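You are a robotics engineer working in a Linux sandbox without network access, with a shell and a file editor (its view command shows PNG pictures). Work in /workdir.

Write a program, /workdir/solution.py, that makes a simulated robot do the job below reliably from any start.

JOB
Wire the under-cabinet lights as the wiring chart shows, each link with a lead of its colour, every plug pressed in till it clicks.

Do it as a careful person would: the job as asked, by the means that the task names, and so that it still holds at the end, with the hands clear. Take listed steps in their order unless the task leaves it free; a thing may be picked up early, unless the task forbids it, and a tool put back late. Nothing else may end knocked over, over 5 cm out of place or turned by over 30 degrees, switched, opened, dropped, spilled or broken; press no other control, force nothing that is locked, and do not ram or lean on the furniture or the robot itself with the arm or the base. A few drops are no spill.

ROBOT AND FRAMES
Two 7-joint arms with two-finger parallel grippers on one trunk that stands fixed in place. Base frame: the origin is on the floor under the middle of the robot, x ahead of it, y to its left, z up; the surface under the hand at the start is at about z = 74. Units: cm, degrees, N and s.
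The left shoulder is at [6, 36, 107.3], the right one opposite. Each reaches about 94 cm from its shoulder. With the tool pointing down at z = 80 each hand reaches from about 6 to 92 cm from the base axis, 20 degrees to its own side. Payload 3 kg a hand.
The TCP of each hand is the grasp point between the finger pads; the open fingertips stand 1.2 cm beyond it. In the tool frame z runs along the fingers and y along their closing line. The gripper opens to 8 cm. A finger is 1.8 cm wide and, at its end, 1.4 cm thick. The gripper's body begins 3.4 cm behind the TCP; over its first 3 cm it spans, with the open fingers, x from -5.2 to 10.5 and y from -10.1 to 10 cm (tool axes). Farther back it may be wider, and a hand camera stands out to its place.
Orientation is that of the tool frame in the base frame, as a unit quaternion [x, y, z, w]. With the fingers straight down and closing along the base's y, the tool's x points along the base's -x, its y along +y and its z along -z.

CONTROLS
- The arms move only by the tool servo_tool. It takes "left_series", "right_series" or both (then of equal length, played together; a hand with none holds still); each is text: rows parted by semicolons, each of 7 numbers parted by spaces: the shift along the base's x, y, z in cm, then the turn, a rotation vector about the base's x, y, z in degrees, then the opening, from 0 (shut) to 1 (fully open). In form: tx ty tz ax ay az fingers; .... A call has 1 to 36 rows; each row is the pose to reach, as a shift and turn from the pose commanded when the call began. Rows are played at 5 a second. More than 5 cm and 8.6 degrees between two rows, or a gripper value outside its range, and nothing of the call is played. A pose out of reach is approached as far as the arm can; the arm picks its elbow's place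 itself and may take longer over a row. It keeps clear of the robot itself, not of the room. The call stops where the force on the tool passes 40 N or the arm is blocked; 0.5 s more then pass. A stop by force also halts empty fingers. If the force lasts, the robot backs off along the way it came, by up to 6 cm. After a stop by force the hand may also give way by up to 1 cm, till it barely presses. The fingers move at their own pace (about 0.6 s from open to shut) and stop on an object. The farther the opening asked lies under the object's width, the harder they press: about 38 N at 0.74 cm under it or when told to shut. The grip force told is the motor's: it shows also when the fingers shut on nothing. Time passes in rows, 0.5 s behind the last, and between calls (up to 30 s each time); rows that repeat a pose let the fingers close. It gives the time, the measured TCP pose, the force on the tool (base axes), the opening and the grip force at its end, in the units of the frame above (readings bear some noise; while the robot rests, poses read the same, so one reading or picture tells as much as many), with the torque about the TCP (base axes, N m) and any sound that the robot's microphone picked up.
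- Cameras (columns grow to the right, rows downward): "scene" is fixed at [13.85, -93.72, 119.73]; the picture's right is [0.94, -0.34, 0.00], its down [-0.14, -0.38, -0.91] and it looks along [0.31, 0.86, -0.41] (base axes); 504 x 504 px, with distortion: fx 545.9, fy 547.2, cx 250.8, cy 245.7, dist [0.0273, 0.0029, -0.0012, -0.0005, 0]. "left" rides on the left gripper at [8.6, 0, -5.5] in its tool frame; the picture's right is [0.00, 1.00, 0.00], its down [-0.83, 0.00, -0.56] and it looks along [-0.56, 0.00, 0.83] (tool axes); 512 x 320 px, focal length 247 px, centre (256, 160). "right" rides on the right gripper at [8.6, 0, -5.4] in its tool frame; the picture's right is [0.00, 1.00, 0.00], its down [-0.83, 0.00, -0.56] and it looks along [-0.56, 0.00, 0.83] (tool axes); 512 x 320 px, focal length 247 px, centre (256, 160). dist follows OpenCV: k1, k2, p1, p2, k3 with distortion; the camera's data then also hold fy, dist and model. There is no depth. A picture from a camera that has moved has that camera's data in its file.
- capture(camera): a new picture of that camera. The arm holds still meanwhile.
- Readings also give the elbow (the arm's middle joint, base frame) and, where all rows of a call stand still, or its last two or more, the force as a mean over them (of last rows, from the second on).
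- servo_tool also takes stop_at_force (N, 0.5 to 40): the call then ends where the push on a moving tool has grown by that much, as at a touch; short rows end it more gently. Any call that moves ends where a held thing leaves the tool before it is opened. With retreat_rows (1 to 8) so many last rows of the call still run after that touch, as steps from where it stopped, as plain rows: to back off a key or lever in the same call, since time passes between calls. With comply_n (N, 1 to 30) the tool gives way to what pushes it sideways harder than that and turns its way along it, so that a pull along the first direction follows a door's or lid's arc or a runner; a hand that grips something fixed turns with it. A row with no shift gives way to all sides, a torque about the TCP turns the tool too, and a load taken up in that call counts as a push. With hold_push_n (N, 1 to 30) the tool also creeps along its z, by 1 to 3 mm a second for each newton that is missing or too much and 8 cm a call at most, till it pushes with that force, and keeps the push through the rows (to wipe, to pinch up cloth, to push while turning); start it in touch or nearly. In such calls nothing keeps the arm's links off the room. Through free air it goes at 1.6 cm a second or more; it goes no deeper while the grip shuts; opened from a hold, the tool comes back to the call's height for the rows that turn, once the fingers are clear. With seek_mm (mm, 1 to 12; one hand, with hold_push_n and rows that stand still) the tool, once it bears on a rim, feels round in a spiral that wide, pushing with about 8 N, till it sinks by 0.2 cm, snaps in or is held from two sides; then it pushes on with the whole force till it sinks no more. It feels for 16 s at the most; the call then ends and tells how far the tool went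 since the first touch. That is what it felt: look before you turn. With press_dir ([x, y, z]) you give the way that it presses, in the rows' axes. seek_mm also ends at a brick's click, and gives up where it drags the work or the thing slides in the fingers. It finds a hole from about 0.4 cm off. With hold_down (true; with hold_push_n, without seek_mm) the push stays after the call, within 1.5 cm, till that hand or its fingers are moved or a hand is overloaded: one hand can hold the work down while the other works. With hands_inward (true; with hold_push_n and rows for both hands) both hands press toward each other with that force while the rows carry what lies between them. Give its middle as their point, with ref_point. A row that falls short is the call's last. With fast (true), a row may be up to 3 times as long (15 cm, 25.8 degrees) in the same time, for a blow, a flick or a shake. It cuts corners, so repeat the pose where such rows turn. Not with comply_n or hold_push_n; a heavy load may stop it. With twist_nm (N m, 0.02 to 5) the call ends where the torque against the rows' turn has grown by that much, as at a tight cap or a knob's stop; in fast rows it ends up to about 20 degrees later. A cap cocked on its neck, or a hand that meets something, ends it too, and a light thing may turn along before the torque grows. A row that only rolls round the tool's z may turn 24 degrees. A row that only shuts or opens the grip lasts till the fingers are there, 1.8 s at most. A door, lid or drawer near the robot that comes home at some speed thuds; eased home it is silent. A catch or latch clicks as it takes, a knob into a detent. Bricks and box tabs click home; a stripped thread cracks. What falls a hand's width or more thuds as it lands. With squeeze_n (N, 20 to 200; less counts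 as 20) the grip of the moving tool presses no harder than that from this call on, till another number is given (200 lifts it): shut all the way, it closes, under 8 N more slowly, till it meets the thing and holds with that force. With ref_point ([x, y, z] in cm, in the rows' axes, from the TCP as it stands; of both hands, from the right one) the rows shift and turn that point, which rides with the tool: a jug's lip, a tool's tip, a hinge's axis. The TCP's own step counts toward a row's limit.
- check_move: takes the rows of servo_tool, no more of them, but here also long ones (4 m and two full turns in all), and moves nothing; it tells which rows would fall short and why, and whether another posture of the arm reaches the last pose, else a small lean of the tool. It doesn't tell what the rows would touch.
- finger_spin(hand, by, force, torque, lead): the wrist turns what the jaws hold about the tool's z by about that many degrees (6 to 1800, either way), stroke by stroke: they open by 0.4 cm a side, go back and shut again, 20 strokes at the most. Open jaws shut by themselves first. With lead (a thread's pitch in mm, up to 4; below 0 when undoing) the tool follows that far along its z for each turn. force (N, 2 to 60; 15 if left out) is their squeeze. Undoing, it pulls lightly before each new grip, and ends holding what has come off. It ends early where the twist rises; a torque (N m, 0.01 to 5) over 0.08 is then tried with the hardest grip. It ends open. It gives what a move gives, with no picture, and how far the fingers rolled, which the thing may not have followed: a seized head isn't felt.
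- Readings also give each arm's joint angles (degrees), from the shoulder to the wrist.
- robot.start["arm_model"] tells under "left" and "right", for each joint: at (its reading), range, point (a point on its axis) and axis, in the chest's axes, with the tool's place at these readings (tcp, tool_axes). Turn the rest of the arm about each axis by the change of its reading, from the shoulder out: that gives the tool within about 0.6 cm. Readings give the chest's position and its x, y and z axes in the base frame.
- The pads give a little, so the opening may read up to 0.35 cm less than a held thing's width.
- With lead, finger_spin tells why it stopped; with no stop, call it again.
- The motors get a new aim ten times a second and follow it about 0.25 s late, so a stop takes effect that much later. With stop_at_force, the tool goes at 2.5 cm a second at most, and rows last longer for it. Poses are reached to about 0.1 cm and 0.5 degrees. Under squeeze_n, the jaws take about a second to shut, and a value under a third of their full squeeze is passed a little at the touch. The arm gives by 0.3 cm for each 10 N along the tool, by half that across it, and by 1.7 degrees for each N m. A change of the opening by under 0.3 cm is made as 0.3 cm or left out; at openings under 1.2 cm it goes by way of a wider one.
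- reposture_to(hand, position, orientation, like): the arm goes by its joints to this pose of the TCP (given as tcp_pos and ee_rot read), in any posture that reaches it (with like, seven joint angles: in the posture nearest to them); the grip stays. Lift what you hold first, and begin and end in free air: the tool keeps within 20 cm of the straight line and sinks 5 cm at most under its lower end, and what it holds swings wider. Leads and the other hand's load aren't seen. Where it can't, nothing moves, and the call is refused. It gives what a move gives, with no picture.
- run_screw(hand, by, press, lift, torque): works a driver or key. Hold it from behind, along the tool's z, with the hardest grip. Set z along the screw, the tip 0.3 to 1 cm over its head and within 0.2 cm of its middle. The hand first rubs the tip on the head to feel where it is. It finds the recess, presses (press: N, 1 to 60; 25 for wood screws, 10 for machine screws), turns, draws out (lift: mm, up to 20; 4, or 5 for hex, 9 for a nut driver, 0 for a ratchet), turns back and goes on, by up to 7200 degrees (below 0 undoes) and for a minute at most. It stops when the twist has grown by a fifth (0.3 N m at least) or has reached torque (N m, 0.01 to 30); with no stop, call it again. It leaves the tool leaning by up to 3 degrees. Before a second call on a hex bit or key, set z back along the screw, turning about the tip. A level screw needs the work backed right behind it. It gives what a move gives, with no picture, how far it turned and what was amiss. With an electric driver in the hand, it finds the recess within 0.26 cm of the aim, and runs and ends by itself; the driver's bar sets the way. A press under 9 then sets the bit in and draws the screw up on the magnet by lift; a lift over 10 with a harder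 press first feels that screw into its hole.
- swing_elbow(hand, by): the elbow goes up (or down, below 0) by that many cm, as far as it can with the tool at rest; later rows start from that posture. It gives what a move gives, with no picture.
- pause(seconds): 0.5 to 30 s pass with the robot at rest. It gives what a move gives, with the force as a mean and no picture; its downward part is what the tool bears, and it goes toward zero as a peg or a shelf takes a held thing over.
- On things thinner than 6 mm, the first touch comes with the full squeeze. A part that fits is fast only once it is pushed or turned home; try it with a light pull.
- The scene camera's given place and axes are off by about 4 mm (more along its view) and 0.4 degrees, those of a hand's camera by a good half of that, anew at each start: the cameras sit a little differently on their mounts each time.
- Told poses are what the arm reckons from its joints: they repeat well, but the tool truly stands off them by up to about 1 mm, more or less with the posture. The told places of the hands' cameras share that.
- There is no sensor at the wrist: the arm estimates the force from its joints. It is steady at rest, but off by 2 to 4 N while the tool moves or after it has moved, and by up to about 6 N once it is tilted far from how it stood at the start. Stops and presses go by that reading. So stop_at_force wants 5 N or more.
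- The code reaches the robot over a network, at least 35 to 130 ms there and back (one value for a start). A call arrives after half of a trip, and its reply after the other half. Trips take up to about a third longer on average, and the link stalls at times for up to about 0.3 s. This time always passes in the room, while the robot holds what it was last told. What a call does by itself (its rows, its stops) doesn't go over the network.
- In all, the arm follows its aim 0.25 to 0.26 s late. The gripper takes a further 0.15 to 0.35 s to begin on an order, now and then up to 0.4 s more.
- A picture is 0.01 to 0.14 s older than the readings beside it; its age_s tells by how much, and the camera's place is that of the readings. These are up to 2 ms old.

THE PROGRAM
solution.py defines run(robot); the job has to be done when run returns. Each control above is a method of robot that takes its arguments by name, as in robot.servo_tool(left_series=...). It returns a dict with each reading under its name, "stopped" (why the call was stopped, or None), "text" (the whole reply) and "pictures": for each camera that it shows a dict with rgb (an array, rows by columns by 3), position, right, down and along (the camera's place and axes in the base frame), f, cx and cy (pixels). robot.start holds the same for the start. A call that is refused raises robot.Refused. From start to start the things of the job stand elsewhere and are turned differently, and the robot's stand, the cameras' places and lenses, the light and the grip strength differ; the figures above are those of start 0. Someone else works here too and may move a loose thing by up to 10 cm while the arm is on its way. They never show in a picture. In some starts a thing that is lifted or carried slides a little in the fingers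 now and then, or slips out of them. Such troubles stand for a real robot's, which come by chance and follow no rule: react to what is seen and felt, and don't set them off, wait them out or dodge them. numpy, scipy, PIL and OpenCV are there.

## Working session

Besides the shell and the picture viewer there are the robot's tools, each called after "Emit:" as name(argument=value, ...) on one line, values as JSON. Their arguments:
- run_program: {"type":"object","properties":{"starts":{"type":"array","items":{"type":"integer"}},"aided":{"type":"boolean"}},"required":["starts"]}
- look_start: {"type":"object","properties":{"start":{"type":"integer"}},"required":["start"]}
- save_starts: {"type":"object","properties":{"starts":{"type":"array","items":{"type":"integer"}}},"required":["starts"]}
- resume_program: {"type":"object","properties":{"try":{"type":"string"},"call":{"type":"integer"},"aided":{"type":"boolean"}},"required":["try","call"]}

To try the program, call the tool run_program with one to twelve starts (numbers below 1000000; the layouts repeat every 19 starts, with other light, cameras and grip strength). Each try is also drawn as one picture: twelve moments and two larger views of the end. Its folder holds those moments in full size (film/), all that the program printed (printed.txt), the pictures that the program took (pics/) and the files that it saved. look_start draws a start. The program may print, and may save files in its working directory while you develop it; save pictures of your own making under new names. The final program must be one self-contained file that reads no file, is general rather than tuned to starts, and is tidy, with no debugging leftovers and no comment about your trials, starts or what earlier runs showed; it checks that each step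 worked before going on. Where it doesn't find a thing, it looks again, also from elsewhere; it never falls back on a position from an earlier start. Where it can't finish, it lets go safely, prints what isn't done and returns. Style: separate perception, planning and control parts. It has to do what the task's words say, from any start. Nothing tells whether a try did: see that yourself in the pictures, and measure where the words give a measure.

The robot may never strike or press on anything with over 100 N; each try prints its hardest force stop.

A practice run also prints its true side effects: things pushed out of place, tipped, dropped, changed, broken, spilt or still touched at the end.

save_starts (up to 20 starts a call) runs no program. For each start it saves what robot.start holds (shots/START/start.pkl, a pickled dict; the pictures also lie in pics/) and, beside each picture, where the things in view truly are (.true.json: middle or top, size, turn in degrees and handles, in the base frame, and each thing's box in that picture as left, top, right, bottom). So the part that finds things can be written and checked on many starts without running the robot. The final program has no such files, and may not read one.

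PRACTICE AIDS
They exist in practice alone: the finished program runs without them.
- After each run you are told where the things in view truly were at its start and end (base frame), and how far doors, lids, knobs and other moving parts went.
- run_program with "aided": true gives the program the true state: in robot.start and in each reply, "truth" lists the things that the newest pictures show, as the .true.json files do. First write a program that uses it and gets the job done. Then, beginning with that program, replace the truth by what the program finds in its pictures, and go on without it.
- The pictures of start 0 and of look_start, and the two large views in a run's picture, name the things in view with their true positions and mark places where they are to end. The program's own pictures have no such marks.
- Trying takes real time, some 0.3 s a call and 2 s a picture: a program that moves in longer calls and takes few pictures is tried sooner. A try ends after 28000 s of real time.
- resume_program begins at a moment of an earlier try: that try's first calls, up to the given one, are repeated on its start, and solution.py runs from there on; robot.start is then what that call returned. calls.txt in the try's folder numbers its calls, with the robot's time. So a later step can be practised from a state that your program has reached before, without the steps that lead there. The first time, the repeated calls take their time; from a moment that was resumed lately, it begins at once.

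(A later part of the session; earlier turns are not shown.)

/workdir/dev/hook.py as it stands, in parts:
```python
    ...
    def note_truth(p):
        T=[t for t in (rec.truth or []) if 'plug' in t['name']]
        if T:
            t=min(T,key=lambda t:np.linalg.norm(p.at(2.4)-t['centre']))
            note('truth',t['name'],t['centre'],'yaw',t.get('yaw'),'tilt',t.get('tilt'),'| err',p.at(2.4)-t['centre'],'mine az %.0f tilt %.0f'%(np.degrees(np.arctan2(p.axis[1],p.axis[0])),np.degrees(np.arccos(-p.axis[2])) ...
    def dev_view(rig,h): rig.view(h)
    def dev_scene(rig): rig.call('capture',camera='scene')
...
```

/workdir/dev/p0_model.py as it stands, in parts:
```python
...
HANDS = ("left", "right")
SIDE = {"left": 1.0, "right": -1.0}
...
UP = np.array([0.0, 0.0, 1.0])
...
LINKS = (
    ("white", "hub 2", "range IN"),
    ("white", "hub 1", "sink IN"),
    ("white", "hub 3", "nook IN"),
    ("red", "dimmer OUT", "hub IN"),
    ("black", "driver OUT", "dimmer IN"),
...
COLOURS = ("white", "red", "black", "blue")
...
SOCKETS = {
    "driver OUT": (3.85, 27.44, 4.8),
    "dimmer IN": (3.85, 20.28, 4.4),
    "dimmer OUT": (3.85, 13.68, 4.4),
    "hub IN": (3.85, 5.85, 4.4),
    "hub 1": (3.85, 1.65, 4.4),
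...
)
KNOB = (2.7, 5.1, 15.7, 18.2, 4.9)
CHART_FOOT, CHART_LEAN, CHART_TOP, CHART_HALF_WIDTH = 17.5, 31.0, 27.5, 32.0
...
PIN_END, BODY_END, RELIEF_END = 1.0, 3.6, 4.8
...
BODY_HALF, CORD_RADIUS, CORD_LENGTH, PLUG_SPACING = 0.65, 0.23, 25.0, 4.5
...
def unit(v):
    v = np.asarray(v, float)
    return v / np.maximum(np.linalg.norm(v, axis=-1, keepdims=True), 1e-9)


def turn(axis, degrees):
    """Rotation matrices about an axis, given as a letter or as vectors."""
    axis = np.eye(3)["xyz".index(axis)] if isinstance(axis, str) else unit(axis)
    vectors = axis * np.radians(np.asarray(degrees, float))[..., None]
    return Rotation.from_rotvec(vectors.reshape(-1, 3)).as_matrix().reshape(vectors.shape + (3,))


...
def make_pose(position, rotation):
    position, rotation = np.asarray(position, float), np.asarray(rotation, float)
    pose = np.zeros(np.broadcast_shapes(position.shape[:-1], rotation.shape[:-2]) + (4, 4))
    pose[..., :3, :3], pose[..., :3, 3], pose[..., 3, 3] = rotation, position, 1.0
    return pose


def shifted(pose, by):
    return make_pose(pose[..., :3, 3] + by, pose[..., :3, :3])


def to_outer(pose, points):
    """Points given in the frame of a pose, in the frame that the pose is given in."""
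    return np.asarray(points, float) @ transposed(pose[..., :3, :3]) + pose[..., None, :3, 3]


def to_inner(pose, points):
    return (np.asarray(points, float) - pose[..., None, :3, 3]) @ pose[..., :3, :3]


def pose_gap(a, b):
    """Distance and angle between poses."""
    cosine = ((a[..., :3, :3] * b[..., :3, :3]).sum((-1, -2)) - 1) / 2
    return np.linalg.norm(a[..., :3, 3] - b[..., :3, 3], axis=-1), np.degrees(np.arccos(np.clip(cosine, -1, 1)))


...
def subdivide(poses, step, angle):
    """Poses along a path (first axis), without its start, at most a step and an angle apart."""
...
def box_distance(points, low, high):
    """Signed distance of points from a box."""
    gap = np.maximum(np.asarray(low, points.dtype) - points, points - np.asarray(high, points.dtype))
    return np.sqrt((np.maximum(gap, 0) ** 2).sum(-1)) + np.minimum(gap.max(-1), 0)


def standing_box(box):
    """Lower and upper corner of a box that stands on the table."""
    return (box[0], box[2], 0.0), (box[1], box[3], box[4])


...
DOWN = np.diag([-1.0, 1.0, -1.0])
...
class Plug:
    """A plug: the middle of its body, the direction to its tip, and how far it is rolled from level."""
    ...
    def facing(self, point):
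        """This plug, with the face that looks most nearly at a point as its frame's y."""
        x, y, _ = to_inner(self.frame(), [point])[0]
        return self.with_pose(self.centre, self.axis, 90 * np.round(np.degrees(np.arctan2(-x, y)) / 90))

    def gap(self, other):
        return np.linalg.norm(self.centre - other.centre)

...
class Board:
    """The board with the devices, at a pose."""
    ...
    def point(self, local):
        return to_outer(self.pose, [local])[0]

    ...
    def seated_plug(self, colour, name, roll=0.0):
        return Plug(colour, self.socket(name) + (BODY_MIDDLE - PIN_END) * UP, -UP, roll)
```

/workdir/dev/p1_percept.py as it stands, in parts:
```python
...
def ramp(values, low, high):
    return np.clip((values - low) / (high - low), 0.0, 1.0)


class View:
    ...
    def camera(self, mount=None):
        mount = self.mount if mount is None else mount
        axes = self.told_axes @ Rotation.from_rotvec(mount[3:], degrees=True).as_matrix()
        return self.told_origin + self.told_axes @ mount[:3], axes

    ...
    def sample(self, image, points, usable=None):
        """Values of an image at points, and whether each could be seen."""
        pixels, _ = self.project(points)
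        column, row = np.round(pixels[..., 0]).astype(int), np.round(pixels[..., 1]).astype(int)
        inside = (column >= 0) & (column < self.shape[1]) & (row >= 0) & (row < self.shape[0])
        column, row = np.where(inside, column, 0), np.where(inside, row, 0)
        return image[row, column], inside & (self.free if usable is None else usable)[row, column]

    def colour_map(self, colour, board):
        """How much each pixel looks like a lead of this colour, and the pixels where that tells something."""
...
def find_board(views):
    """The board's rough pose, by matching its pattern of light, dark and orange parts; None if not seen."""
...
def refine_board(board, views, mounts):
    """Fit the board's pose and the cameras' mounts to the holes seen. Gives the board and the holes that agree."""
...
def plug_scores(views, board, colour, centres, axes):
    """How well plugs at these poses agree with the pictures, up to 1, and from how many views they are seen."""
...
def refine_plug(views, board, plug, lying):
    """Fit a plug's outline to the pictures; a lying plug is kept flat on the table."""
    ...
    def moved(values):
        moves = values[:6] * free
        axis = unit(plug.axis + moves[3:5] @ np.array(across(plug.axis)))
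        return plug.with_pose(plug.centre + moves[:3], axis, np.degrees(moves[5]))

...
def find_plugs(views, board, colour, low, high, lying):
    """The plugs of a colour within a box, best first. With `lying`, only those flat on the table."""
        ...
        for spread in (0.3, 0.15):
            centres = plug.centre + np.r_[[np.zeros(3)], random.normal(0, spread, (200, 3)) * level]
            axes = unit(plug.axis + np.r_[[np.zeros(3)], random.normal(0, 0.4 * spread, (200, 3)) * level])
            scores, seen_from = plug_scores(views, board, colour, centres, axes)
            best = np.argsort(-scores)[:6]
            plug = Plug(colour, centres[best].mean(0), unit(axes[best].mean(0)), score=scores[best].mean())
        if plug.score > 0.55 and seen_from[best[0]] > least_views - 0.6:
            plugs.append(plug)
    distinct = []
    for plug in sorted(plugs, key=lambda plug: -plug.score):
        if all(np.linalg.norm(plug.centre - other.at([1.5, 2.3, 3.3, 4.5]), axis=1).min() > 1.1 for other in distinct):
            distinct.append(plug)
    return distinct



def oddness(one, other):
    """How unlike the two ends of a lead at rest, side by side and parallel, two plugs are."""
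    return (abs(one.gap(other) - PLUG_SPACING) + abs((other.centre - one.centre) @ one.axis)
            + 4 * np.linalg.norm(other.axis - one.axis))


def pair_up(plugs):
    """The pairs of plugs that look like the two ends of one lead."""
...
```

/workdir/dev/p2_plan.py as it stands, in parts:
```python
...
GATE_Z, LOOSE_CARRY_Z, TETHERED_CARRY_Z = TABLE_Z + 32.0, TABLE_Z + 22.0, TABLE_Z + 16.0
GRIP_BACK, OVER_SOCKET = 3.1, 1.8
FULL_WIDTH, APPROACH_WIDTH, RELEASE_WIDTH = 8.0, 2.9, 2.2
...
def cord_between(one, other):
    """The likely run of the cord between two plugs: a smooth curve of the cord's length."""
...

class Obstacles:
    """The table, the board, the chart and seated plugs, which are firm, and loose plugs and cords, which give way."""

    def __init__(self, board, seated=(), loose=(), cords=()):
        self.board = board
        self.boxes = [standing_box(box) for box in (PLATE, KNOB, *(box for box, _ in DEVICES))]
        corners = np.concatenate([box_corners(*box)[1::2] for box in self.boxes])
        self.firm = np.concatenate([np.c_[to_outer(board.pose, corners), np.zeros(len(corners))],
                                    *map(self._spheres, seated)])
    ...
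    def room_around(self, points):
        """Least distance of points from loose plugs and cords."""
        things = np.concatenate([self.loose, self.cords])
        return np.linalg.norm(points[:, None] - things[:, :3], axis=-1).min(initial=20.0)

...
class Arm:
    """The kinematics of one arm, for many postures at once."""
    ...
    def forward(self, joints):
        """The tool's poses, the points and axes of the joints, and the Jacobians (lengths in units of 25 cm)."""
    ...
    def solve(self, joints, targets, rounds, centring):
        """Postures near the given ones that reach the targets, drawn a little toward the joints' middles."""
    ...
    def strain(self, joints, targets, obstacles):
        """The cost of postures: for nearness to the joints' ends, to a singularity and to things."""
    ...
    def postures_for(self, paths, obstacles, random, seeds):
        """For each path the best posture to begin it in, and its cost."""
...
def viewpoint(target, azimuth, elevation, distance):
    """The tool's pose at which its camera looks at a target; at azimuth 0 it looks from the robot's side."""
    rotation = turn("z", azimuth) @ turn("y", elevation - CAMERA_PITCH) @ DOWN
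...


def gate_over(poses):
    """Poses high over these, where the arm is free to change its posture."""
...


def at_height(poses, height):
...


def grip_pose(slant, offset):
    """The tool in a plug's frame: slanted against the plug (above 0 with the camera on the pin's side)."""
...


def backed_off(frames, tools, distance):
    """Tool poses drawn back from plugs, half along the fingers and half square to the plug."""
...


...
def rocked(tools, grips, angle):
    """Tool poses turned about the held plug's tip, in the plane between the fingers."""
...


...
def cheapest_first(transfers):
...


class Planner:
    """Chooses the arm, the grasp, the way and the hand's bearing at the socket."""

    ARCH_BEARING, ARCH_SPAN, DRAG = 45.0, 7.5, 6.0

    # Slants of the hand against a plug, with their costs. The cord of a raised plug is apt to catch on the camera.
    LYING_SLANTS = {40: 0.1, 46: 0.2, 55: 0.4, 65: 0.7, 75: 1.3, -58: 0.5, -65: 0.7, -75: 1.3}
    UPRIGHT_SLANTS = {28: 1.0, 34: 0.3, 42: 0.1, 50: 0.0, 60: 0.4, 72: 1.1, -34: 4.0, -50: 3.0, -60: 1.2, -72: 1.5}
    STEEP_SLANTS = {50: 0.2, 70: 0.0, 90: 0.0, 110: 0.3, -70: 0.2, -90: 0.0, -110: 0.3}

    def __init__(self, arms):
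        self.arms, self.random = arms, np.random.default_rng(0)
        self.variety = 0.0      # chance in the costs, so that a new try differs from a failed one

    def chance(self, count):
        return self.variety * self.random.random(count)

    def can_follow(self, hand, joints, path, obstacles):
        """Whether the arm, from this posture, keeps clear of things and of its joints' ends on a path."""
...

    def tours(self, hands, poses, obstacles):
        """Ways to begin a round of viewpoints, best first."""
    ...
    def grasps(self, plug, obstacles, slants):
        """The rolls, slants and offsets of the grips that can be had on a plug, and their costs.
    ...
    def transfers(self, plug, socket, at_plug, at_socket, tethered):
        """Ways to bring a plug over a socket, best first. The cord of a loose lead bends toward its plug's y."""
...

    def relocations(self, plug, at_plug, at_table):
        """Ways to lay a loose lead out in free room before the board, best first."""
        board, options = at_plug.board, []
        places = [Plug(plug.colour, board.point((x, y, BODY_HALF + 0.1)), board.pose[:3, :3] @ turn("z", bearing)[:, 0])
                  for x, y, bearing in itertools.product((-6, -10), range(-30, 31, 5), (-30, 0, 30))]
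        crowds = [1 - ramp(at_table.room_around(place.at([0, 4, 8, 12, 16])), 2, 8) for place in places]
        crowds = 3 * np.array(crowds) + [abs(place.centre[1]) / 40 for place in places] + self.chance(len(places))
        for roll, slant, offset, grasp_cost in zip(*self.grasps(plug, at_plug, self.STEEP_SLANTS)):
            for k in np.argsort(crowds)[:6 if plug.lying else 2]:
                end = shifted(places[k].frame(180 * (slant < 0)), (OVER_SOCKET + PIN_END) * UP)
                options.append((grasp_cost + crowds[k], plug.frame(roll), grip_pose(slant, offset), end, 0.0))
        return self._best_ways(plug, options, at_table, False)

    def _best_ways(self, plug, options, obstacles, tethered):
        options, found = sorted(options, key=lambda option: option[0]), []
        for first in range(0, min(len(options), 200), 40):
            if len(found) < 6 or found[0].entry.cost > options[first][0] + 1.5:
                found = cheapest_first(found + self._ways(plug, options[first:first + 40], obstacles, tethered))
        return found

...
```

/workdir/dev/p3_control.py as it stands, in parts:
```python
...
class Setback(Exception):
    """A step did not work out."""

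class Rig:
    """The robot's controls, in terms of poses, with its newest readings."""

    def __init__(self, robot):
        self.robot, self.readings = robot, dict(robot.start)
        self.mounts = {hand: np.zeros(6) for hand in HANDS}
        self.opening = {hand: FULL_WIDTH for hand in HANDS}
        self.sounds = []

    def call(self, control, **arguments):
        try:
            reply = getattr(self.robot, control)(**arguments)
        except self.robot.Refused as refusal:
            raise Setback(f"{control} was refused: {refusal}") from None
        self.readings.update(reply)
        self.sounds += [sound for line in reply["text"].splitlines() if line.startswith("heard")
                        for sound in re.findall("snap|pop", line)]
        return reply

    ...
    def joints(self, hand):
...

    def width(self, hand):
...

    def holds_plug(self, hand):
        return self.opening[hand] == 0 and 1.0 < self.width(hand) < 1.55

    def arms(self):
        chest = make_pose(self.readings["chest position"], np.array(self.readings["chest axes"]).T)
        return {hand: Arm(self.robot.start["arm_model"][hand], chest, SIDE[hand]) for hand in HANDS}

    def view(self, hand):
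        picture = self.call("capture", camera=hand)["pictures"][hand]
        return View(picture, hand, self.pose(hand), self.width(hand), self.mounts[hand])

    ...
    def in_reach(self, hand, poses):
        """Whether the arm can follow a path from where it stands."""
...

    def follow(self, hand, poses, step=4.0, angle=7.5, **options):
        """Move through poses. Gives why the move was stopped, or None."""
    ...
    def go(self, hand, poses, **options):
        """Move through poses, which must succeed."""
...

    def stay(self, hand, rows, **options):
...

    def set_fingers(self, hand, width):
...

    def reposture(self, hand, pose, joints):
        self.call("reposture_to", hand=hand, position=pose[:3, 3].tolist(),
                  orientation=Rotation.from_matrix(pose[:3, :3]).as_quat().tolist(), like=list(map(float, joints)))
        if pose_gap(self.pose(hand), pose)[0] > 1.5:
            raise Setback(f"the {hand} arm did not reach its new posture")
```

View /workdir/tmp/v.png

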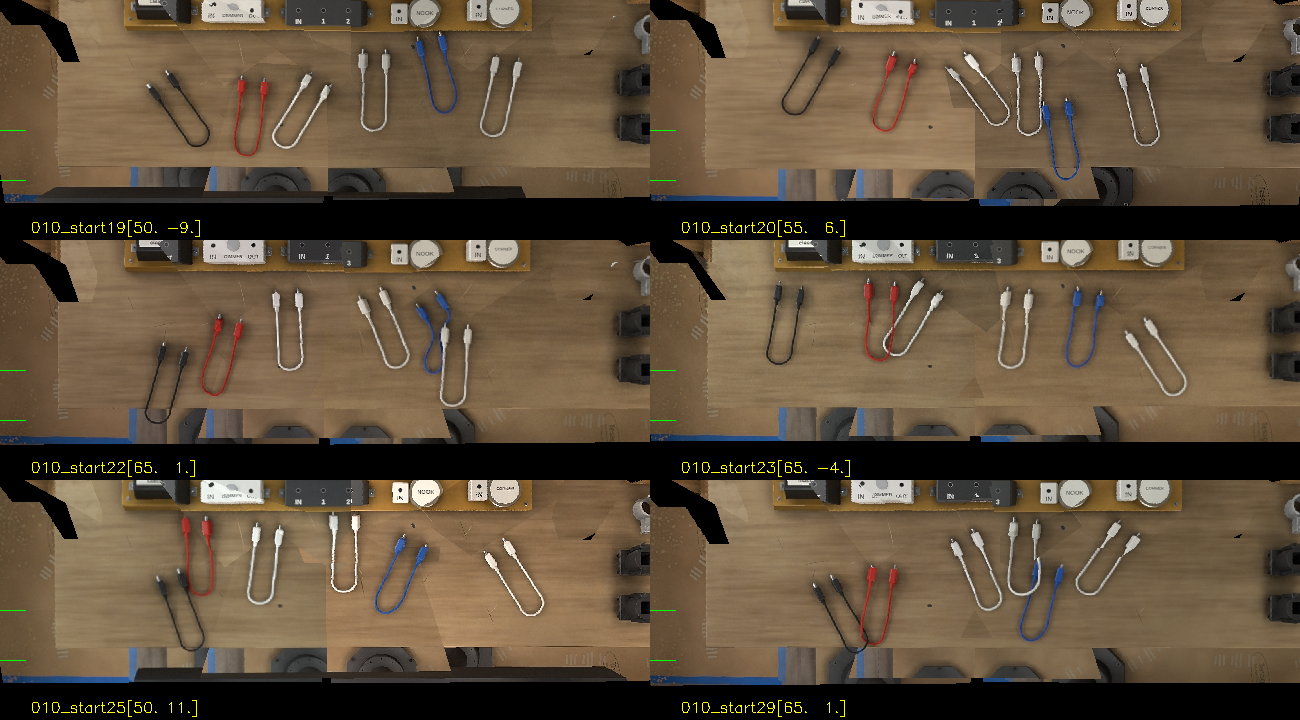

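```bash
cd /workdir && python - <<'E'
p='dev/p0_model.py'; s=open(p).read()
s=s.replace('''KNOB = (2.7''','''WORKTOP = (-29.0, -0.5, -54.0, 54.0, 1.5)      # the room before the board in which loose plugs lie
KNOB = (2.7''')
open(p,'w').write(s)

p='dev/p1_percept.py'; s=open(p).read()
old=s[s.index("    distinct = []\n"):s.index("def oddness")]
s=s.replace(old,'''    return distinct(plugs)


def distinct(plugs):
    """The plugs, best first, without those that take up the room of a better one."""
    kept = []
    for plug in sorted(plugs, key=lambda plug: -plug.score):
        if all(np.linalg.norm(plug.centre - other.at([1.5, 2.3, 3.3, 4.5]), axis=1).min() > 1.1 for other in kept):
            kept.append(plug)
    return kept


def is_missing(views, board, plug):
    """Whether the pictures show that a plug is not at its place."""
    values = []
    for view in views:
        likeness, usable = view.colour_map(plug.colour, board)
        sideways = unit(np.cross(plug.axis, plug.centre - view.camera()[0]))
        points = plug.at(np.arange(1.6, RELIEF_END, 0.3))[:, None] + np.multiply.outer([-0.25, 0.0, 0.25], sideways)
        samples, seen = view.sample(likeness, points, usable)
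        values += list(samples.max(1)[seen.all(1)])
    return len(values) >= 5 and np.mean(values) < 0.55


def may_hang_from(plug, seated):
    """Whether a plug is raised at its rear, with the cord leaving toward a seated plug."""
    return plug.axis[2] < -0.2 and np.linalg.norm(plug.at(RELIEF_END + 8) - seated.at(RELIEF_END)) < 15


''')
open(p,'w').write(s)

p='dev/p2_plan.py'; s=open(p).read()
s=s.replace('''class Obstacles:''','''def tether(seated, free):
    """The likely run of a cord from a seated plug to a free one, which it leaves straight; without its last part."""
    a, apex, share = seated.at(RELIEF_END), free.at(RELIEF_END + 11), np.linspace(0, 1, 13)[:, None]
    curve = (1 - share) ** 2 * a + 2 * share * (1 - share) * (a - 6 * seated.axis) + share ** 2 * apex
    return np.r_[curve, free.at(RELIEF_END + np.arange(10, 5, -1))]


class Obstacles:''')
old=s[s.index('    def relocations(self'):s.index('    def _best_ways')]
s=s.replace(old,'''    def relocations(self, plug, at_plug, at_table):
        """Ways to lay a lead out by this plug in free room before the board, best first."""
        board, places, crowds, options = at_plug.board, [], [], []
        for x, y, bearing in itertools.product((-7, -10), range(-30, 31, 5), (-30, 0, 30)):
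            heading = board.pose[:3, :3] @ turn("z", bearing)
            place = Plug(plug.colour, board.point((x, y, 1.25)), heading @ turn("y", 20)[:, 0])
            room = at_table.room_around(place.centre - np.multiply.outer([-2, 2, 6, 10, 14], heading[:, 0]))
            places.append(place)
            crowds.append(3 * (1 - ramp(room, 2, 8)) + abs(place.centre[1]) / 40 + self.chance(1)[0])
        for roll, slant, offset, cost in zip(*self.grasps(plug, at_plug, self.STEEP_SLANTS)):
            for k in np.argsort(crowds)[:6 if plug.lying else 2]:
                end = shifted(places[k].frame(180 * (slant > 0)), (OVER_SOCKET + PIN_END) * UP)
                options.append((cost + crowds[k] + np.sin(np.radians(roll)) ** 2, plug.frame(roll),
                                grip_pose(slant, offset), end, 0.0))
        return self._best_ways(plug, options, at_table, False)

''')
s=s.replace("STEEP_SLANTS = {50: 0.2, 70: 0.0, 90: 0.0, 110: 0.3, -70: 0.2, -90: 0.0, -110: 0.3}","STEEP_SLANTS = {34: 0.4, 50: 0.0, 70: 0.0, 90: 0.2, 110: 0.5, -60: 0.3, -75: 0.2, -90: 0.2, -110: 0.5}")
open(p,'w').write(s)

p='dev/p3_control.py'; s=open(p).read()
s=s.replace("1.0 < self.width(hand) < 1.55","1.0 < self.width(hand) < 1.9")
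s=s.replace('''class Rig:''','''class Refusal(Setback):
    """The robot refused a call; nothing moved."""


class Rig:''')
s=s.replace('raise Setback(f"{control} was refused','raise Refusal(f"{control} was refused')
s=s.replace('''        self.sounds = []
''','''        self.sounds = []
        chest = make_pose(self.readings["chest position"], np.array(self.readings["chest axes"]).T)
        self.arms = {hand: Arm(robot.start["arm_model"][hand], chest, SIDE[hand]) for hand in HANDS}
''')
old=s[s.index("    def arms(self):"):s.index("    def view(self")]
s=s.replace(old,'')
old=s[s.index("    def reposture(self"):]
s=s.replace(old,'''    def reposture(self, hand, pose, joints, halvings=2):
        """Go by the joints from one high pose to another; a way that is refused is tried in halves."""
        try:
            self.call("reposture_to", hand=hand, position=pose[:3, 3].tolist(),
                      orientation=Rotation.from_matrix(pose[:3, :3]).as_quat().tolist(), like=list(map(float, joints)))
        except Refusal:
            if not halvings:
                raise
            middle = (np.array(self.joints(hand)) + joints) / 2
            rotation = self.arms[hand].forward(middle[None])[0][0, :3, :3]
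            via = gate_over(make_pose((self.pose(hand)[:3, 3] + pose[:3, 3]) / 2 + 4 * UP, rotation))
            self.reposture(hand, via, middle, halvings - 1)
            self.reposture(hand, pose, joints, halvings - 1)
        if pose_gap(self.pose(hand), pose)[0] > 1.5:
            raise Setback(f"the {hand} arm did not reach its new posture")

''')
open(p,'w').write(s)
E
cat > dev/p4_job.py <<'E'

# ======================================================================================================
# The job
# ======================================================================================================

def note(*words):
    pass


class Wiring:
    """Finds the board and the leads, and plugs one lead after the other in."""

    PASSES_PER_LINK, ROUNDS = 11, 3

    def __init__(self, robot):
        self.rig = Rig(robot)
        self.planner = Planner(self.rig.arms)
        self.board = None
        self.loose = []             # plugs last seen lying on the table
        self.survey_due = False     # whether they may have been moved since
        self.seated = {}            # socket -> plug
        self.parked = set()
        self.pops = 0               # how many plugs were heard to come out when the sockets were last looked at

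    # ------------------------------------------------------------------------------------ getting about

    def obstacles(self, without=(), cords=()):
        def kept(plug):
            return all(plug.gap(other) > 1.2 for other in without)

        pairs = [(self.seated[a], self.seated[b]) for _, a, b in LINKS if {a, b} <= set(self.seated)]
        loose = list(filter(kept, self.loose))
        return Obstacles(self.board, filter(kept, self.seated.values()), loose,
                         [cord_between(*pair) for pair in pairs + pair_up(loose)] + list(cords))

    def rise(self, hand):
        """Up to where the arm may swing freely."""
        pose = self.rig.pose(hand)
        if pose[2, 3] < GATE_Z - 3:
            self.rig.follow(hand, [at_height(pose, max(pose[2, 3], LOOSE_CARRY_Z)), gate_over(pose)])
        if self.rig.pose(hand)[2, 3] < LOOSE_CARRY_Z - 1:
            raise Setback(f"the {hand} hand cannot rise")

    def park(self, hand):
        if hand not in self.parked:
            self.rise(hand)
            place = make_pose([32.0, 62.0 * SIDE[hand], GATE_Z + 6], turn("z", 45 * SIDE[hand]) @ DOWN)
            self.rig.reposture(hand, place, [-45.0, -25.0, 0.0, 140.0, 0.0, 60.0, 0.0])
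            self.parked.add(hand)

    def enter(self, entry, path, obstacles):
        """Bring a hand to its gate, with the other one out of the way. Tells whether it can follow a path from there."""
        rig, hand = self.rig, entry.hand
        self.park(HANDS[1 - HANDS.index(hand)])
        self.rise(hand)
        self.parked.discard(hand)
        try:
            rig.reposture(hand, entry.gate, entry.joints, halvings=1)
        except Setback:
            return False
        rig.opening[hand] = FULL_WIDTH
        return self.planner.can_follow(hand, rig.joints(hand), [entry.gate, *path], obstacles) and rig.in_reach(hand, path)

    def look(self, poses, hands=HANDS):
        """Pictures from those of the viewpoints that are in reach."""
        obstacles, views = self.obstacles(), []
        for entry in self.planner.tours(sorted(hands, key=self.parked.__contains__), poses, obstacles):
            if self.enter(entry, poses, obstacles):
                for pose in poses:
                    self.rig.go(entry.hand, [pose])
                    views.append(self.rig.view(entry.hand))
                return views
        half = len(poses) // 2
        return self.look(poses[:half], hands) + self.look(poses[half:], hands) if half else []

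    # ------------------------------------------------------------------------------------ finding things

    def locate_board(self):
        """Find the board, fit it to its sockets with both hands' cameras, and note the leads before it."""
        self.park("left")
        views = []
        for y in (0.0, -22.0, 22.0):
            self.rise("right")
            self.rig.go("right", [make_pose([42.0, y, GATE_Z], turn("y", -10) @ DOWN)])
            views.append(self.rig.view("right"))
            self.board = find_board(views)
            if self.board:
                break
        else:
            raise Setback("the board is not to be seen")
        at, views = self.board.point, []
        for hand, middle, end in (("right", -14.0, -27.0), ("left", 4.0, 15.0)):
            side = SIDE[hand]
            views += self.look([viewpoint(at((7, middle, 4)), -35 * side, 60, 22),
                                viewpoint(at((8, middle + 4 * side, 4)), 0, 80, 23),
                                viewpoint(at((7, end, 4)), 35 * side, 62, 21)] + self.table_viewpoints(side), [hand])
        self.board, holes = refine_board(self.board, views, self.rig.mounts)
        note("board", self.board.place, len(holes), len(set(holes)), self.rig.mounts)
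        if len(set(holes)) < 5:
            raise Setback("the sockets are not where the board's shape puts them")
        self.note_loose(views)

    def table_viewpoints(self, side):
        shift = self.planner.chance(2) * [3, -4]
        return [viewpoint(self.board.point((-14 + shift[0], (y + shift[1]) * side, 0)), 0, elevation, 34)
                for y, elevation in ((33, 82), (11, 70))]

    def board_viewpoints(self, side):
        return [viewpoint(self.board.point((5, y * side, 5)), azimuth * side, elevation, 27)
                for y, azimuth, elevation in ((27, 25, 42), (20, -25, 50), (3, 20, 38))]

    def note_loose(self, views, around=None):
        """Note the plugs that lie on the worktop, or on the part of it around a place."""
        low, high = to_outer(self.board.pose, standing_box(WORKTOP))
        if around is not None:
            low, high = np.maximum(low, around - 11), np.minimum(high, around + 11)
        if (high - low)[:2].min() > 2:
            found = [plug for colour in COLOURS for plug in find_plugs(views, self.board, colour, low, high, True)]
            self.loose = distinct([plug for plug in found if plug.score > 0.68]
                                  + [plug for plug in self.loose if box_distance(plug.centre, low, high) > 0])
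        note("loose", [(p.colour, p.centre[:2].round(1).tolist(), round(float(p.score), 2)) for p in self.loose])

    def survey(self):
        views = [view for side in (-1, 1) for view in self.look(self.table_viewpoints(side))]
        self.note_loose(views)
        self.survey_due = False
        return views

    def free_plugs(self, views, colour, low, high):
        """The plugs of a colour within a box, in any pose, that are not in a socket."""
        def free(plug):
            return all(np.linalg.norm((plug.centre - other.centre) / [1.3, 1.3, 4.0]) > 1 for other in self.seated.values())

        low = np.r_[low[:2], self.board.place[2] + 0.4]
        plugs = [plug for plug in find_plugs(views, self.board, colour, low, high, False) if plug.score > 0.62 and free(plug)]
        plugs = distinct([refine_plug(views, self.board, plug, False) for plug in plugs[:8]])
        note("free", [(to_inner(self.board.pose, [p.centre])[0].round(1).tolist(), p.axis.round(2).tolist(), round(p.roll), round(p.score, 2)) for p in plugs if p.score > 0.5])
        return [plug for plug in plugs if plug.score > 0.68 and free(plug)]

    def look_around(self, colour, target, lift):
        """The free plugs of a colour around a place, and the pictures that show them."""
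        bearing, views = self.planner.variety * self.planner.random.uniform(-10, 10), []
        for angles in (((-50, 52), (0, 45), (50, 52), (0, 80)), ((-75, 68), (0, 92), (75, 68), (0, 110))):
            if len(views) < 3:
                views += self.look([viewpoint(target, azimuth + bearing, elevation, 18 + elevation / 10 + lift)
                                    for azimuth, elevation in angles])
        if len(views) < 2:
            return [], views
        self.note_loose(views, target)
        return self.free_plugs(views, colour, target - [14, 16, 0], target + [14, 16, 8]), views

    def leads_unplugged(self, colour):
        return sum(link[0] == colour and not self.taken(link) for link in LINKS)

    def find_tethered(self, colour, socket):
        """The free plug of the lead whose other plug sits in this socket, or None, and pictures that show it."""
        seated = self.seated[socket]
        for offset, lift in (((-6.0, 0.0, -2.5), 0.0), ((2.0, 0.0, 0.0), 4.0)):
            plugs, views = self.look_around(colour, self.board.point(np.add(SOCKETS[socket], offset)), lift)
            plugs = [plug for plug in plugs if may_hang_from(plug, seated)
                     or plug.gap(seated) < CORD_LENGTH and not self.leads_unplugged(colour)]
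            if plugs:
                return max(plugs, key=lambda plug: plug.score - 0.3 * plug.axis[2]), views
        return None, []

    def find_stray(self, colour, views, known):
        """Up to two plugs of a lead that does not lie as leads at rest do, and pictures that show them."""
        def stray(plugs):
            return [plug for plug in plugs if all(plug.gap(other) > 1.2 for other in known)]

        views = views + [view for side in (-1, 1) for view in self.look(self.board_viewpoints(side))]
        low, high = to_outer(self.board.pose, [(WORKTOP[0], WORKTOP[2], 0), (CHART_FOOT + 3, WORKTOP[3], 10)])
        lying = [plug for plug in self.loose if plug.colour == colour]
        for guess in distinct(stray(self.free_plugs(views, colour, low, high) + lying))[:4]:
            plugs, views = self.look_around(colour, guess.centre, 4.0 * (guess.centre[0] > self.board.place[0]))
            if stray(plugs):
                return sorted(stray(plugs), key=guess.gap)[:2], views
        return [], []

    def find_loose(self, colour, socket):
        """Plugs of an unplugged lead of this colour, and pictures that show them. A stray lead comes first."""
        random = self.planner.random.random
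        views = self.survey() if self.survey_due else []
        leads = [lead for lead in pair_up(self.loose) if lead[0].colour == colour]
        doubted = views and self.planner.variety * random() > 0.8
        if not leads or doubted or views and len(leads) < self.leads_unplugged(colour) and random() < 0.7:
            plugs, views = self.find_stray(colour, views, [] if doubted else sum(leads, ()))
            if plugs:
                return plugs, views
        if not leads:
            raise Setback(f"no loose {colour} lead is to be seen")
        distances = [np.linalg.norm((lead[0].centre + lead[1].centre) / 2 - self.board.socket(socket)) for lead in leads]
        return leads[np.argmin(distances + 10 * self.planner.chance(len(leads)))], []

    def inspect(self):
        """Look at the sockets, and forget the plugs that are not in them."""
        views = [view for side in (-1, 1) for view in self.look(self.board_viewpoints(side))]
        self.pops = self.rig.sounds.count("pop")
        self.seated = {socket: plug for socket, plug in self.seated.items() if not is_missing(views, self.board, plug)}
        note("inspect", len(views), list(self.seated))

    # ------------------------------------------------------------------------------------ handling a plug

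    def approach(self, transfers):
        """Bring a hand over its plug, in the best way that the arm can follow. Gives that way, or None."""
        obstacles = self.obstacles()
        for transfer in cheapest_first(transfers)[:8]:
            if self.enter(transfer.entry, [transfer.hover, transfer.frame @ transfer.grip, *transfer.carry], obstacles):
                note("transfer", transfer.entry.hand, round(transfer.entry.cost, 2), "slant", round(np.degrees(np.arctan2(-transfer.grip[0, 2], transfer.grip[2, 2]))), "offset", transfer.grip[0, 3], "droll", round(float(np.degrees(np.arccos(np.clip(transfer.frame[:3, 1] @ transfer.plug.frame()[:3, 1], -1, 1))))), "grasp z", transfer.hover[:3, 2].round(2), "end z", transfer.carry[-1][:3, 2].round(2), len(transfers))
                self.rig.go(transfer.entry.hand, [transfer.hover])
                return transfer
        return None

    def aim(self, transfer, views):
        """The plug's frame after a last look from the hand that is to take it."""
        plug, newest = transfer.plug, self.rig.view(transfer.entry.hand)
        seen = refine_plug(views + [newest], self.board, plug, plug.lying)
        score, seen_from = plug_scores([newest], self.board, seen.colour, seen.centre, seen.axis)
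        note("hover", seen.centre - plug.centre, seen.axis - plug.axis, round(seen.score, 2), round(float(score), 2), round(float(seen_from), 2))
        note_truth(seen)
        if score < 0.45 and (seen_from > 0.6 or not views):
            raise Setback("the plug is no longer where it was")
        closing = unit(transfer.frame[:3, 1] - seen.axis * (transfer.frame[:3, 1] @ seen.axis))
        return make_pose(seen.at(0), np.c_[np.cross(closing, seen.axis), closing, seen.axis])

    def grasp(self, transfer, frame):
        """Take the plug. Gives the way from there to over its goal."""
        rig, hand, tool = self.rig, transfer.entry.hand, frame @ transfer.grip
        rig.opening[hand] = APPROACH_WIDTH
        rig.go(hand, [backed_off(frame, tool, distance) for distance in (6.0, 3.0)], step=2.0)
        rig.follow(hand, [tool], step=0.5, stop_at_force=8)
        if pose_gap(rig.pose(hand), tool)[0] > 0.6:
            raise Setback("something is in the fingers' way")
        rig.set_fingers(hand, 0.0)
        if not rig.holds_plug(hand):
            raise Setback("the fingers missed the plug")
        self.loose = [plug for plug in self.loose if plug.gap(transfer.plug) > 1.2]
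        return [rig.pose(hand), shifted(rig.pose(hand), 2.0 * UP), *transfer.carry[1:]]

    def carry(self, hand, way):
        self.rig.go(hand, way[1:], step=2.5)
        if not self.rig.holds_plug(hand):
            raise Setback("the plug slipped out of the fingers")

    def press_home(self, hand, grip):
        """Feel for the socket under the held plug and press the plug in till it clicks."""
        rig, snaps, obstacles = self.rig, self.rig.sounds.count("snap"), self.obstacles()
        over = rig.pose(hand)
        outward = (over @ np.linalg.inv(grip))[:3, 0]
        down = dict(press_dir=[0, 0, -1])

        def clicked():
            if not rig.holds_plug(hand):
                raise Setback("the plug slipped out of the fingers")
            return rig.sounds.count("snap") > snaps

        for offset in (0.0, 0.7, -0.7):
            if offset:
                rig.go(hand, [at_height(rig.pose(hand), over[2, 3]), shifted(over, offset * outward)], step=1.0)
            felt = rig.stay(hand, 3, hold_push_n=25, seek_mm=6, **down) or ""
            note("seek", offset, (rig.pose(hand)[:3, 3] - over[:3, 3]).round(2), "radial", round((rig.pose(hand)[:3, 3] - over[:3, 3]) @ outward, 2), "w", rig.width(hand), rig.sounds.count("snap") > snaps)
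            if clicked():
                return
            if "sank" in felt:
                # A plug that sits askew in the fingers jams; rocking about its tip sets it upright.
                tilt, toward = 0.0, np.copysign(1.0, (rig.pose(hand)[:3, 3] - over[:3, 3]) @ outward)
                for angle in toward * np.array([5, 10, 15, -5, -10, -15, 0]):
                    pose = rocked(rig.pose(hand), grip, angle - tilt)
                    if self.planner.can_follow(hand, rig.joints(hand), [rig.pose(hand), pose], obstacles):
                        rig.follow(hand, [pose, pose, pose], angle=2.0, hold_push_n=25 if angle else 30, **down)
                        tilt = angle
                        note("rock", angle, rig.sounds.count("snap") > snaps)
                        if clicked():
                            return
        raise Setback("the plug does not go home")

    def put_back(self, hand, way):
        """Carry a held plug back along the way that it came."""
        way = subdivide(way, 2.0, 6.0)
        distance, angle = pose_gap(self.rig.pose(hand), np.array(way))
        back = way[np.argmin(distance + angle / 10)::-1]
        if len(back) < 3 or not self.rig.follow(hand, back[:-2], step=2.5):
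            self.rig.follow(hand, back[-2:], step=0.5, stop_at_force=8)

    def let_go(self, hand, grip):
        rig = self.rig
        rig.set_fingers(hand, max(RELEASE_WIDTH, rig.width(hand) + 0.6))
        pose = rig.pose(hand)
        frame = pose @ np.linalg.inv(grip)
        rig.follow(hand, [backed_off(frame, pose, 2.0), backed_off(frame, pose, 6.0)], step=1.5, stop_at_force=12)
        self.rise(hand)

    def plug_in(self, transfer, views, socket):
        """Take a plug to a socket and press it in. If that fails, the plug is put back and the hand is clear."""
        hand, frame, way = transfer.entry.hand, self.aim(transfer, views), []
        try:
            way = self.grasp(transfer, frame)
            self.carry(hand, way)
            dev_view(self.rig, hand)
            self.press_home(hand, transfer.grip)
            self.seated[socket] = self.board.seated_plug(transfer.plug.colour, socket, transfer.roll)
        except Setback:
            if way and self.rig.holds_plug(hand):
                self.put_back(hand, way)
            raise
        finally:
            self.let_go(hand, transfer.grip)

    def lay_out(self, transfer, frame):
        """Take a plug and lay its lead out before the board."""
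        rig, hand = self.rig, transfer.entry.hand
        note("LAY OUT")
        self.survey_due = True
        try:
            self.carry(hand, self.grasp(transfer, frame))
            rig.follow(hand, [shifted(rig.pose(hand), -(OVER_SOCKET + PIN_END) * UP)], step=0.7, stop_at_force=8)
        finally:
            self.let_go(hand, transfer.grip)

    # ------------------------------------------------------------------------------------ the links

    def taken(self, link):
        return [socket for socket in link[1:] if socket in self.seated]

    def open_links(self):
        return [link for link in LINKS if len(self.taken(link)) < 2]

    def begin_lead(self, colour, socket):
        """Bring a plug of an unplugged lead into a socket, or else lay that lead out where this can be done."""
        plugs, views = self.find_loose(colour, socket)
        plugs = [plug.facing(other.centre) for plug, other in zip(plugs, plugs[::-1])]
        at_goal = self.obstacles(plugs)
        transfer = self.approach([transfer for plug in plugs if plug.lying and len(plugs) == 2 for transfer in
                                  self.planner.transfers(plug, socket, self.obstacles([plug]), at_goal, False)])
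        if transfer:
            self.plug_in(transfer, views, socket)
        else:
            transfer = self.approach([transfer for plug in plugs for transfer in
                                      self.planner.relocations(plug, self.obstacles([plug]), at_goal)])
            if not transfer:
                raise Setback("no way is found to take the lead")
            self.lay_out(transfer, self.aim(transfer, views))
        self.loose = [plug for plug in self.loose if all(plug.gap(taken) > 1.2 for taken in plugs)]

    def finish_lead(self, colour, taken, empty):
        """Bring the free plug of a half-done link into its socket. Tells whether that plug could be got at."""
        plug, views = self.find_tethered(colour, taken)
        if not plug:
            return False
        note_truth(plug)
        at_plug = self.obstacles([plug], [tether(self.seated[taken], plug)])
        transfer = self.approach(self.planner.transfers(plug, empty, at_plug, self.obstacles([plug]), True))
        if transfer:
            self.plug_in(transfer, views, empty)
        return bool(transfer)

    def undo_lead(self, socket):
        """Pull the only seated plug of a lead and lay the lead out, so that its link can be begun anew."""
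        plug, pops = self.seated[socket], self.rig.sounds.count("pop")
        beside = Plug(plug.colour, plug.centre + 7 * plug.frame()[:3, 1] - 4 * UP, plug.axis)
        at_plug = self.obstacles([plug], [cord_between(plug, beside)[3:]])
        transfer = self.approach(self.planner.relocations(plug, at_plug, self.obstacles([plug])))
        if not transfer:
            raise Setback("no way is found to take the lead")
        try:
            self.lay_out(transfer, transfer.frame)
        finally:
            if self.rig.sounds.count("pop") > pops:
                del self.seated[socket]
                self.pops += 1

    def advance(self, link, failures):
        """Do the next step of a link. Of each colour only one lead may be half in, or their plugs could be mixed up."""
        colour, taken = link[0], self.taken(link)
        note("=====", link, failures)
        rivals = [socket for other in self.open_links() if other != link and other[0] == colour
                  for socket in self.taken(other)]
        if rivals:
            self.undo_lead(rivals[0])
        elif not taken:
            self.begin_lead(colour, link[1])
        elif failures % 4 == 3 or not self.finish_lead(colour, taken[0], link[2] if taken[0] == link[1] else link[1]):
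            self.undo_lead(taken[0])

    def wire(self, link):
        """Work on a link till it is done or the passes are used up. Each failure varies the next plan more."""
        failures, in_a_row = 0, 0
        for _ in range(self.PASSES_PER_LINK):
            if link not in self.open_links():
                return
            self.planner.variety, before = min(0.4 * failures, 2.0), len(self.seated)
            try:
                self.advance(link, in_a_row)
            except Setback as setback:
                self.survey_due = True
                note("SETBACK", setback)
                dev_scene(self.rig)
            in_a_row = 0 if len(self.seated) > before else in_a_row + 1
            failures += in_a_row > 0
            if self.rig.sounds.count("pop") > self.pops:
                self.inspect()

    def work(self):
        try:
            self.locate_board()
            for _ in range(self.ROUNDS):
                for link in self.open_links():
                    self.wire(link)
                self.inspect()
                if not self.open_links():
                    break
        except Setback as setback:
            print(setback)
        for hand in HANDS:
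            try:
                self.park(hand)
            except Setback as setback:
                print(setback)
        for colour, first, second in self.open_links():
            print(f"Not done: the {colour} link between {first} and {second}.")


def run(robot):
    Wiring(robot).work()
E
cat > tmp/t13.py <<'E'
exec(open('/workdir/dev/load.py').read())
s=pickle.load(open('shots/0/start.pkl','rb'))
chest=make_pose(s['chest position'],np.array(s['chest axes']).T)
pl=Planner({h:Arm(s['arm_model'][h],chest,SIDE[h]) for h in HANDS})
def show(tag,T,t):
    print(tag,len(T),'%.1fs'%(time.time()-t),*[(x.entry.hand,'%.2f'%x.entry.cost,'slant %.0f'%np.degrees(np.arctan2(-x.grip[0, 2], x.grip[2, 2])),'dr %.0f'%np.degrees(np.arccos(np.clip(x.frame[:3, 1] @ x.plug.frame()[:3, 1], -1, 1))),str(x.hover[:3,2]),str(x.carry[-1][:3,2]),str(x.carry[-1][:3,3].round())) for x in T[:1]])
for bx,by in eval(sys.argv[1]):
    b=Board(bx,by,74,0)
    for pos,an in (((-15,32),21),((-22,42),-40),((-20,-42),40),((-24,0),0),((-10,10),170)):
        p=Plug('black',b.point(pos+(.65,)),turn('z',an)[:,0]); o=Obstacles(b,[],[],[]); t=time.time(); show(f'{bx} {by} lying {pos}',pl.relocations(p,o,o),t)
    for sock in ('hub 2','driver OUT','corner IN','range IN'):
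        plug=b.seated_plug('white',sock,45); others=[b.seated_plug('w',k) for k in SOCKETS if k!=sock and k not in('hub 1','hub 3')]
        beside = Plug(plug.colour, plug.centre + 7 * plug.frame()[:3, 1] - 4 * UP, plug.axis); t=time.time()
        show(f'{bx} {by} {sock}',pl.relocations(plug,Obstacles(b,others,[],[cord_between(plug,beside)[3:]]),Obstacles(b,others)),t)
E
(python tmp/t13.py "[(50,11)]" > tmp/a.txt 2>&1 & python tmp/t13.py "[(65,-4)]" > tmp/b.txt 2>&1; wait); cat tmp/a.txt tmp/b.txt
```

```text
50 11 lying (-15, 32) 0 1.5s
50 11 lying (-22, 42) 0 1.3s
50 11 lying (-20, -42) 12 1.4s ('left', '1.72', 'slant 90', 'dr 180', '[ 0.  0. -1.]', '[-0.34 -0.   -0.94]', '[43.  1. 79.]')
50 11 lying (-24, 0) 47 1.6s ('right', '0.74', 'slant 90', 'dr 180', '[ 0. -0. -1.]', '[-0.3   0.17 -0.94]', '[40.  1. 79.]')
50 11 lying (-10, 10) 36 1.5s ('right', '0.73', 'slant 90', 'dr 180', '[-0.  0. -1.]', '[-0.3   0.17 -0.94]', '[40.  1. 79.]')
50 11 hub 2 61 2.2s ('right', '1.11', 'slant -60', 'dr 150', '[ 0.84 -0.22 -0.5 ]', '[ 0.15 -0.09 -0.98]', '[43.  1. 79.]')
50 11 driver OUT 18 1.6s ('left', '1.00', 'slant -60', 'dr 180', '[ 0.61 -0.61 -0.5 ]', '[ 0.15  0.09 -0.98]', '[43.  1. 79.]')
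50 11 corner IN 43 1.7s ('left', '0.85', 'slant 50', 'dr 0', '[ 0.54 -0.54 -0.64]', '[ 0.3   0.17 -0.94]', '[43.  1. 79.]')
50 11 range IN 14 1.0s ('right', '2.95', 'slant 34', 'dr 45', '[ 0.56  0.   -0.83]', '[ 0.51 -0.29 -0.81]', '[43.  1. 79.]')
65 -4 lying (-15, 32) 67 1.9s ('left', '0.73', 'slant 90', 'dr 180', '[ 0. -0. -1.]', '[-0.3  -0.17 -0.94]', '[55.  1. 79.]')
65 -4 lying (-22, 42) 23 1.2s ('left', '0.78', 'slant 90', 'dr 180', '[ 0. -0. -1.]', '[-0.3  -0.17 -0.94]', '[55.  1. 79.]')
65 -4 lying (-20, -42) 37 1.3s ('right', '0.78', 'slant -90', 'dr 0', '[ 0.  0. -1.]', '[-0.3   0.17 -0.94]', '[55.  1. 79.]')
65 -4 lying (-24, 0) 84 2.6s ('right', '0.73', 'slant 90', 'dr 180', '[ 0. -0. -1.]', '[-0.3   0.17 -0.94]', '[55.  1. 79.]')
65 -4 lying (-10, 10) 36 1.8s ('right', '0.73', 'slant 90', 'dr 180', '[-0.  0. -1.]', '[-0.3   0.17 -0.94]', '[55.  1. 79.]')
65 -4 hub 2 56 2.3s ('right', '1.06', 'slant -60', 'dr 150', '[ 0.84 -0.22 -0.5 ]', '[ 0.15 -0.09 -0.98]', '[58.  1. 79.]')
65 -4 driver OUT 44 1.8s ('left', '0.70', 'slant -60', 'dr 180', '[ 0.61 -0.61 -0.5 ]', '[ 0.15 -0.09 -0.98]', '[58.  1. 79.]')
65 -4 corner IN 25 1.8s ('right', '0.67', 'slant -60', 'dr 165', '[ 0.75 -0.43 -0.5 ]', '[ 0.15 -0.09 -0.98]', '[58.  1. 79.]')
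65 -4 range IN 14 1.1s ('right', '2.96', 'slant 34', 'dr 105', '[ 0.28  0.48 -0.83]', '[ 0.51 -0.29 -0.81]', '[58.  1. 79.]')
```

```bash
cd /workdir && cat > tmp/t14.py <<'E'
exec(open('/workdir/dev/load.py').read())
s=pickle.load(open('shots/0/start.pkl','rb'))
chest=make_pose(s['chest position'],np.array(s['chest axes']).T)
arms={h:Arm(s['arm_model'][h],chest,SIDE[h]) for h in HANDS}; A=arms['left']; print(A.low,A.high); print(A.points, A.tool[:3,3])
o=Obstacles(Board(50,11,74,0)); R=np.random.default_rng(0)
for z in (76,85,96,106):
  for lean in (0,-15,15,30):
    row=[]
    for x in (26,30,35,40,44):
        P=make_pose([x,43,z],turn('y',lean)@DOWN); j,c=A.postures_for(P[None,None].repeat(2,0),o,R,60)
        row.append('%6.1f q4=%3.0f'%(min(c[0],99),j[0][3]))
    print(z,lean,row)
E
python tmp/t14.py
```

```text
[-164.  -99. -164.    6. -164.  -33. -209.] [164.  99. 164. 174. 164. 179. 119.]
[[  6.    36.   107.29]
 [  6.    36.   107.29]
 [ 16.71  32.52 136.82]
 [ 23.88  29.69 133.88]
 [ 58.93  15.93 122.73]
 [ 58.93  15.93 122.73]
 [ 67.11  12.67 112.03]] [ 67.11  12.67 102.03]
76 0 ['   1.7 q4=169', '   0.8 q4=168', '   0.4 q4=161', '   0.1 q4=153', '   0.0 q4=147']
76 -15 ['  99.0 q4=170', '   1.1 q4=166', '   0.5 q4=160', '   0.2 q4=155', '   0.1 q4=151']
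76 15 ['   0.9 q4=168', '   0.5 q4=163', '   0.2 q4=155', '   0.0 q4=146', '   0.2 q4=140']
76 30 ['   0.5 q4=162', '   0.2 q4=155', '   0.0 q4=146', '   0.7 q4=143', '   0.8 q4=136']
85 0 ['  99.0 q4=166', '   2.3 q4=153', '   1.2 q4=168', '   0.4 q4=160', '   0.1 q4=154']
85 -15 ['  99.0 q4=174', '  99.0 q4=174', '   2.6 q4=162', '   1.8 q4=164', '   0.3 q4=158']
85 15 ['  99.0 q4=174', '   1.1 q4=168', '   0.4 q4=160', '   0.3 q4=154', '   0.0 q4=143']
85 30 ['   1.4 q4=168', '   0.4 q4=160', '   0.0 q4=149', '   0.0 q4=142', '   0.0 q4=138']
96 0 ['  99.0 q4=174', '  99.0 q4=173', '   0.7 q4=165', '   0.3 q4=157', '   0.1 q4=151']
96 -15 ['  99.0 q4=168', '  99.0 q4=174', '  99.0 q4=174', '   0.9 q4=166', '   0.5 q4=160']
96 15 ['  99.0 q4=170', '   0.7 q4=164', '   0.2 q4=157', '   0.0 q4=148', '   0.0 q4=143']
96 30 ['   0.5 q4=163', '   0.2 q4=155', '   0.0 q4=149', '   0.0 q4=142', '   0.0 q4=135']
106 0 ['   1.8 q4=167', '   0.9 q4=162', '   1.4 q4=156', '   0.0 q4=150', '   0.0 q4=146']
106 -15 ['  99.0 q4=153', '  99.0 q4=171', '   1.0 q4=165', '   1.9 q4=162', '   0.1 q4=153']
106 15 ['   0.6 q4=160', '   0.2 q4=155', '   0.0 q4=148', '   0.0 q4=141', '   0.0 q4=138']
106 30 ['   0.2 q4=154', '   0.0 q4=148', '   0.0 q4=141', '   0.0 q4=134', '   0.0 q4=127']
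```

```bash
cd /workdir && cat > tmp/t15.py <<'E'
exec(open('/workdir/dev/load.py').read())
s=pickle.load(open('shots/0/start.pkl','rb'))
chest=make_pose(s['chest position'],np.array(s['chest axes']).T)
pl=Planner({h:Arm(s['arm_model'][h],chest,SIDE[h]) for h in HANDS}); A=pl.arms['left']
b=Board(50,11,74,0); p=Plug('black',b.point((-15,32,.65)),turn('z',21)[:,0]); o=Obstacles(b)
print(np.array(pl.grasps(p,o,pl.STEEP_SLANTS)).T.round(1).tolist())
keep=[]
orig=A.postures_for
def spy(paths,*a): keep.append(paths); return orig(paths,*a)
A.postures_for=spy; pl.relocations(p,o,o)
P=np.concatenate(keep,1); seen=set()
for k in range(P.shape[1]):
    key=tuple(P[2,k,:3,:3].round(1).ravel())
    if key in seen: continue
    seen.add(key); path=P[:,k:k+1]; j,c=orig(path[:3],o,pl.random,30); out=[]
    for T in subdivide(path,7.,15.):
        j=A.solve(j,T,3,.005); st=A.strain(j,T,o)[0]
        if st>900: out=(T[0,:3,3].round(),T[0,:3,2],j[0].round()); break
    print(P[2,k,:3,2],P[2,k,:3,0].round(1),'%.1f'%c[0],*out)
E
python tmp/t15.py
```

```text
[[0.0, -60.0, 0.9, 1.1], [0.0, -75.0, 0.9, 0.8], [0.0, -90.0, 0.9, 0.5], [0.0, -110.0, 0.9, 1.2], [180.0, 50.0, 0.9, 0.8], [180.0, 70.0, 0.9, 0.7], [180.0, 90.0, 0.9, 0.5], [180.0, 110.0, 0.9, 1.2]]
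[ 0.  0. -1.] [-0.9 -0.4 -0. ] 1.0
[ 0. -0. -1.] [0.9 0.4 0. ] 1501.8 [ 42.  43. 101.] [ 0. -0. -1.] [  -8.  -28.   -3.  157.   -2.   51. -168.]
[ 0.32  0.12 -0.94] [0.9 0.3 0.3] 1501.8 [ 41.  42. 101.] [ 0.32  0.12 -0.94] [  34.  -53.  -49.  166.  -61.   49. -126.]
[ 0.24  0.09 -0.97] [-0.9 -0.3 -0.3] 1001.3 [36. 42. 90.] [ 0.24  0.09 -0.97] [ 117.   66. -100.  174.   88.   55.  -40.]
[ 0.6   0.23 -0.77] [0.7 0.3 0.6] 1003.0 [ 41.  42. 101.] [ 0.6   0.23 -0.77] [ 140.   53. -121.  174.   85.   19. -209.]
[ 0.47  0.18 -0.87] [-0.8 -0.3 -0.5] 1002.2 [35. 42. 90.] [ 0.47  0.18 -0.87] [ -28.  -17.   11.  165. -155.   -2. -200.]
[-0.32 -0.12 -0.94] [-0.9 -0.3  0.3] 0.2 [43.  1. 77.] [-0.64 -0.37 -0.67] [ 84.  66. -61. 111.  86. 103.  13.]
[-0.32 -0.12 -0.94] [ 0.9  0.3 -0.3] 0.3 [37.  1. 79.] [-0.56 -0.32 -0.77] [ 164.  -42. -129.  133.    6.   38. -123.]
```

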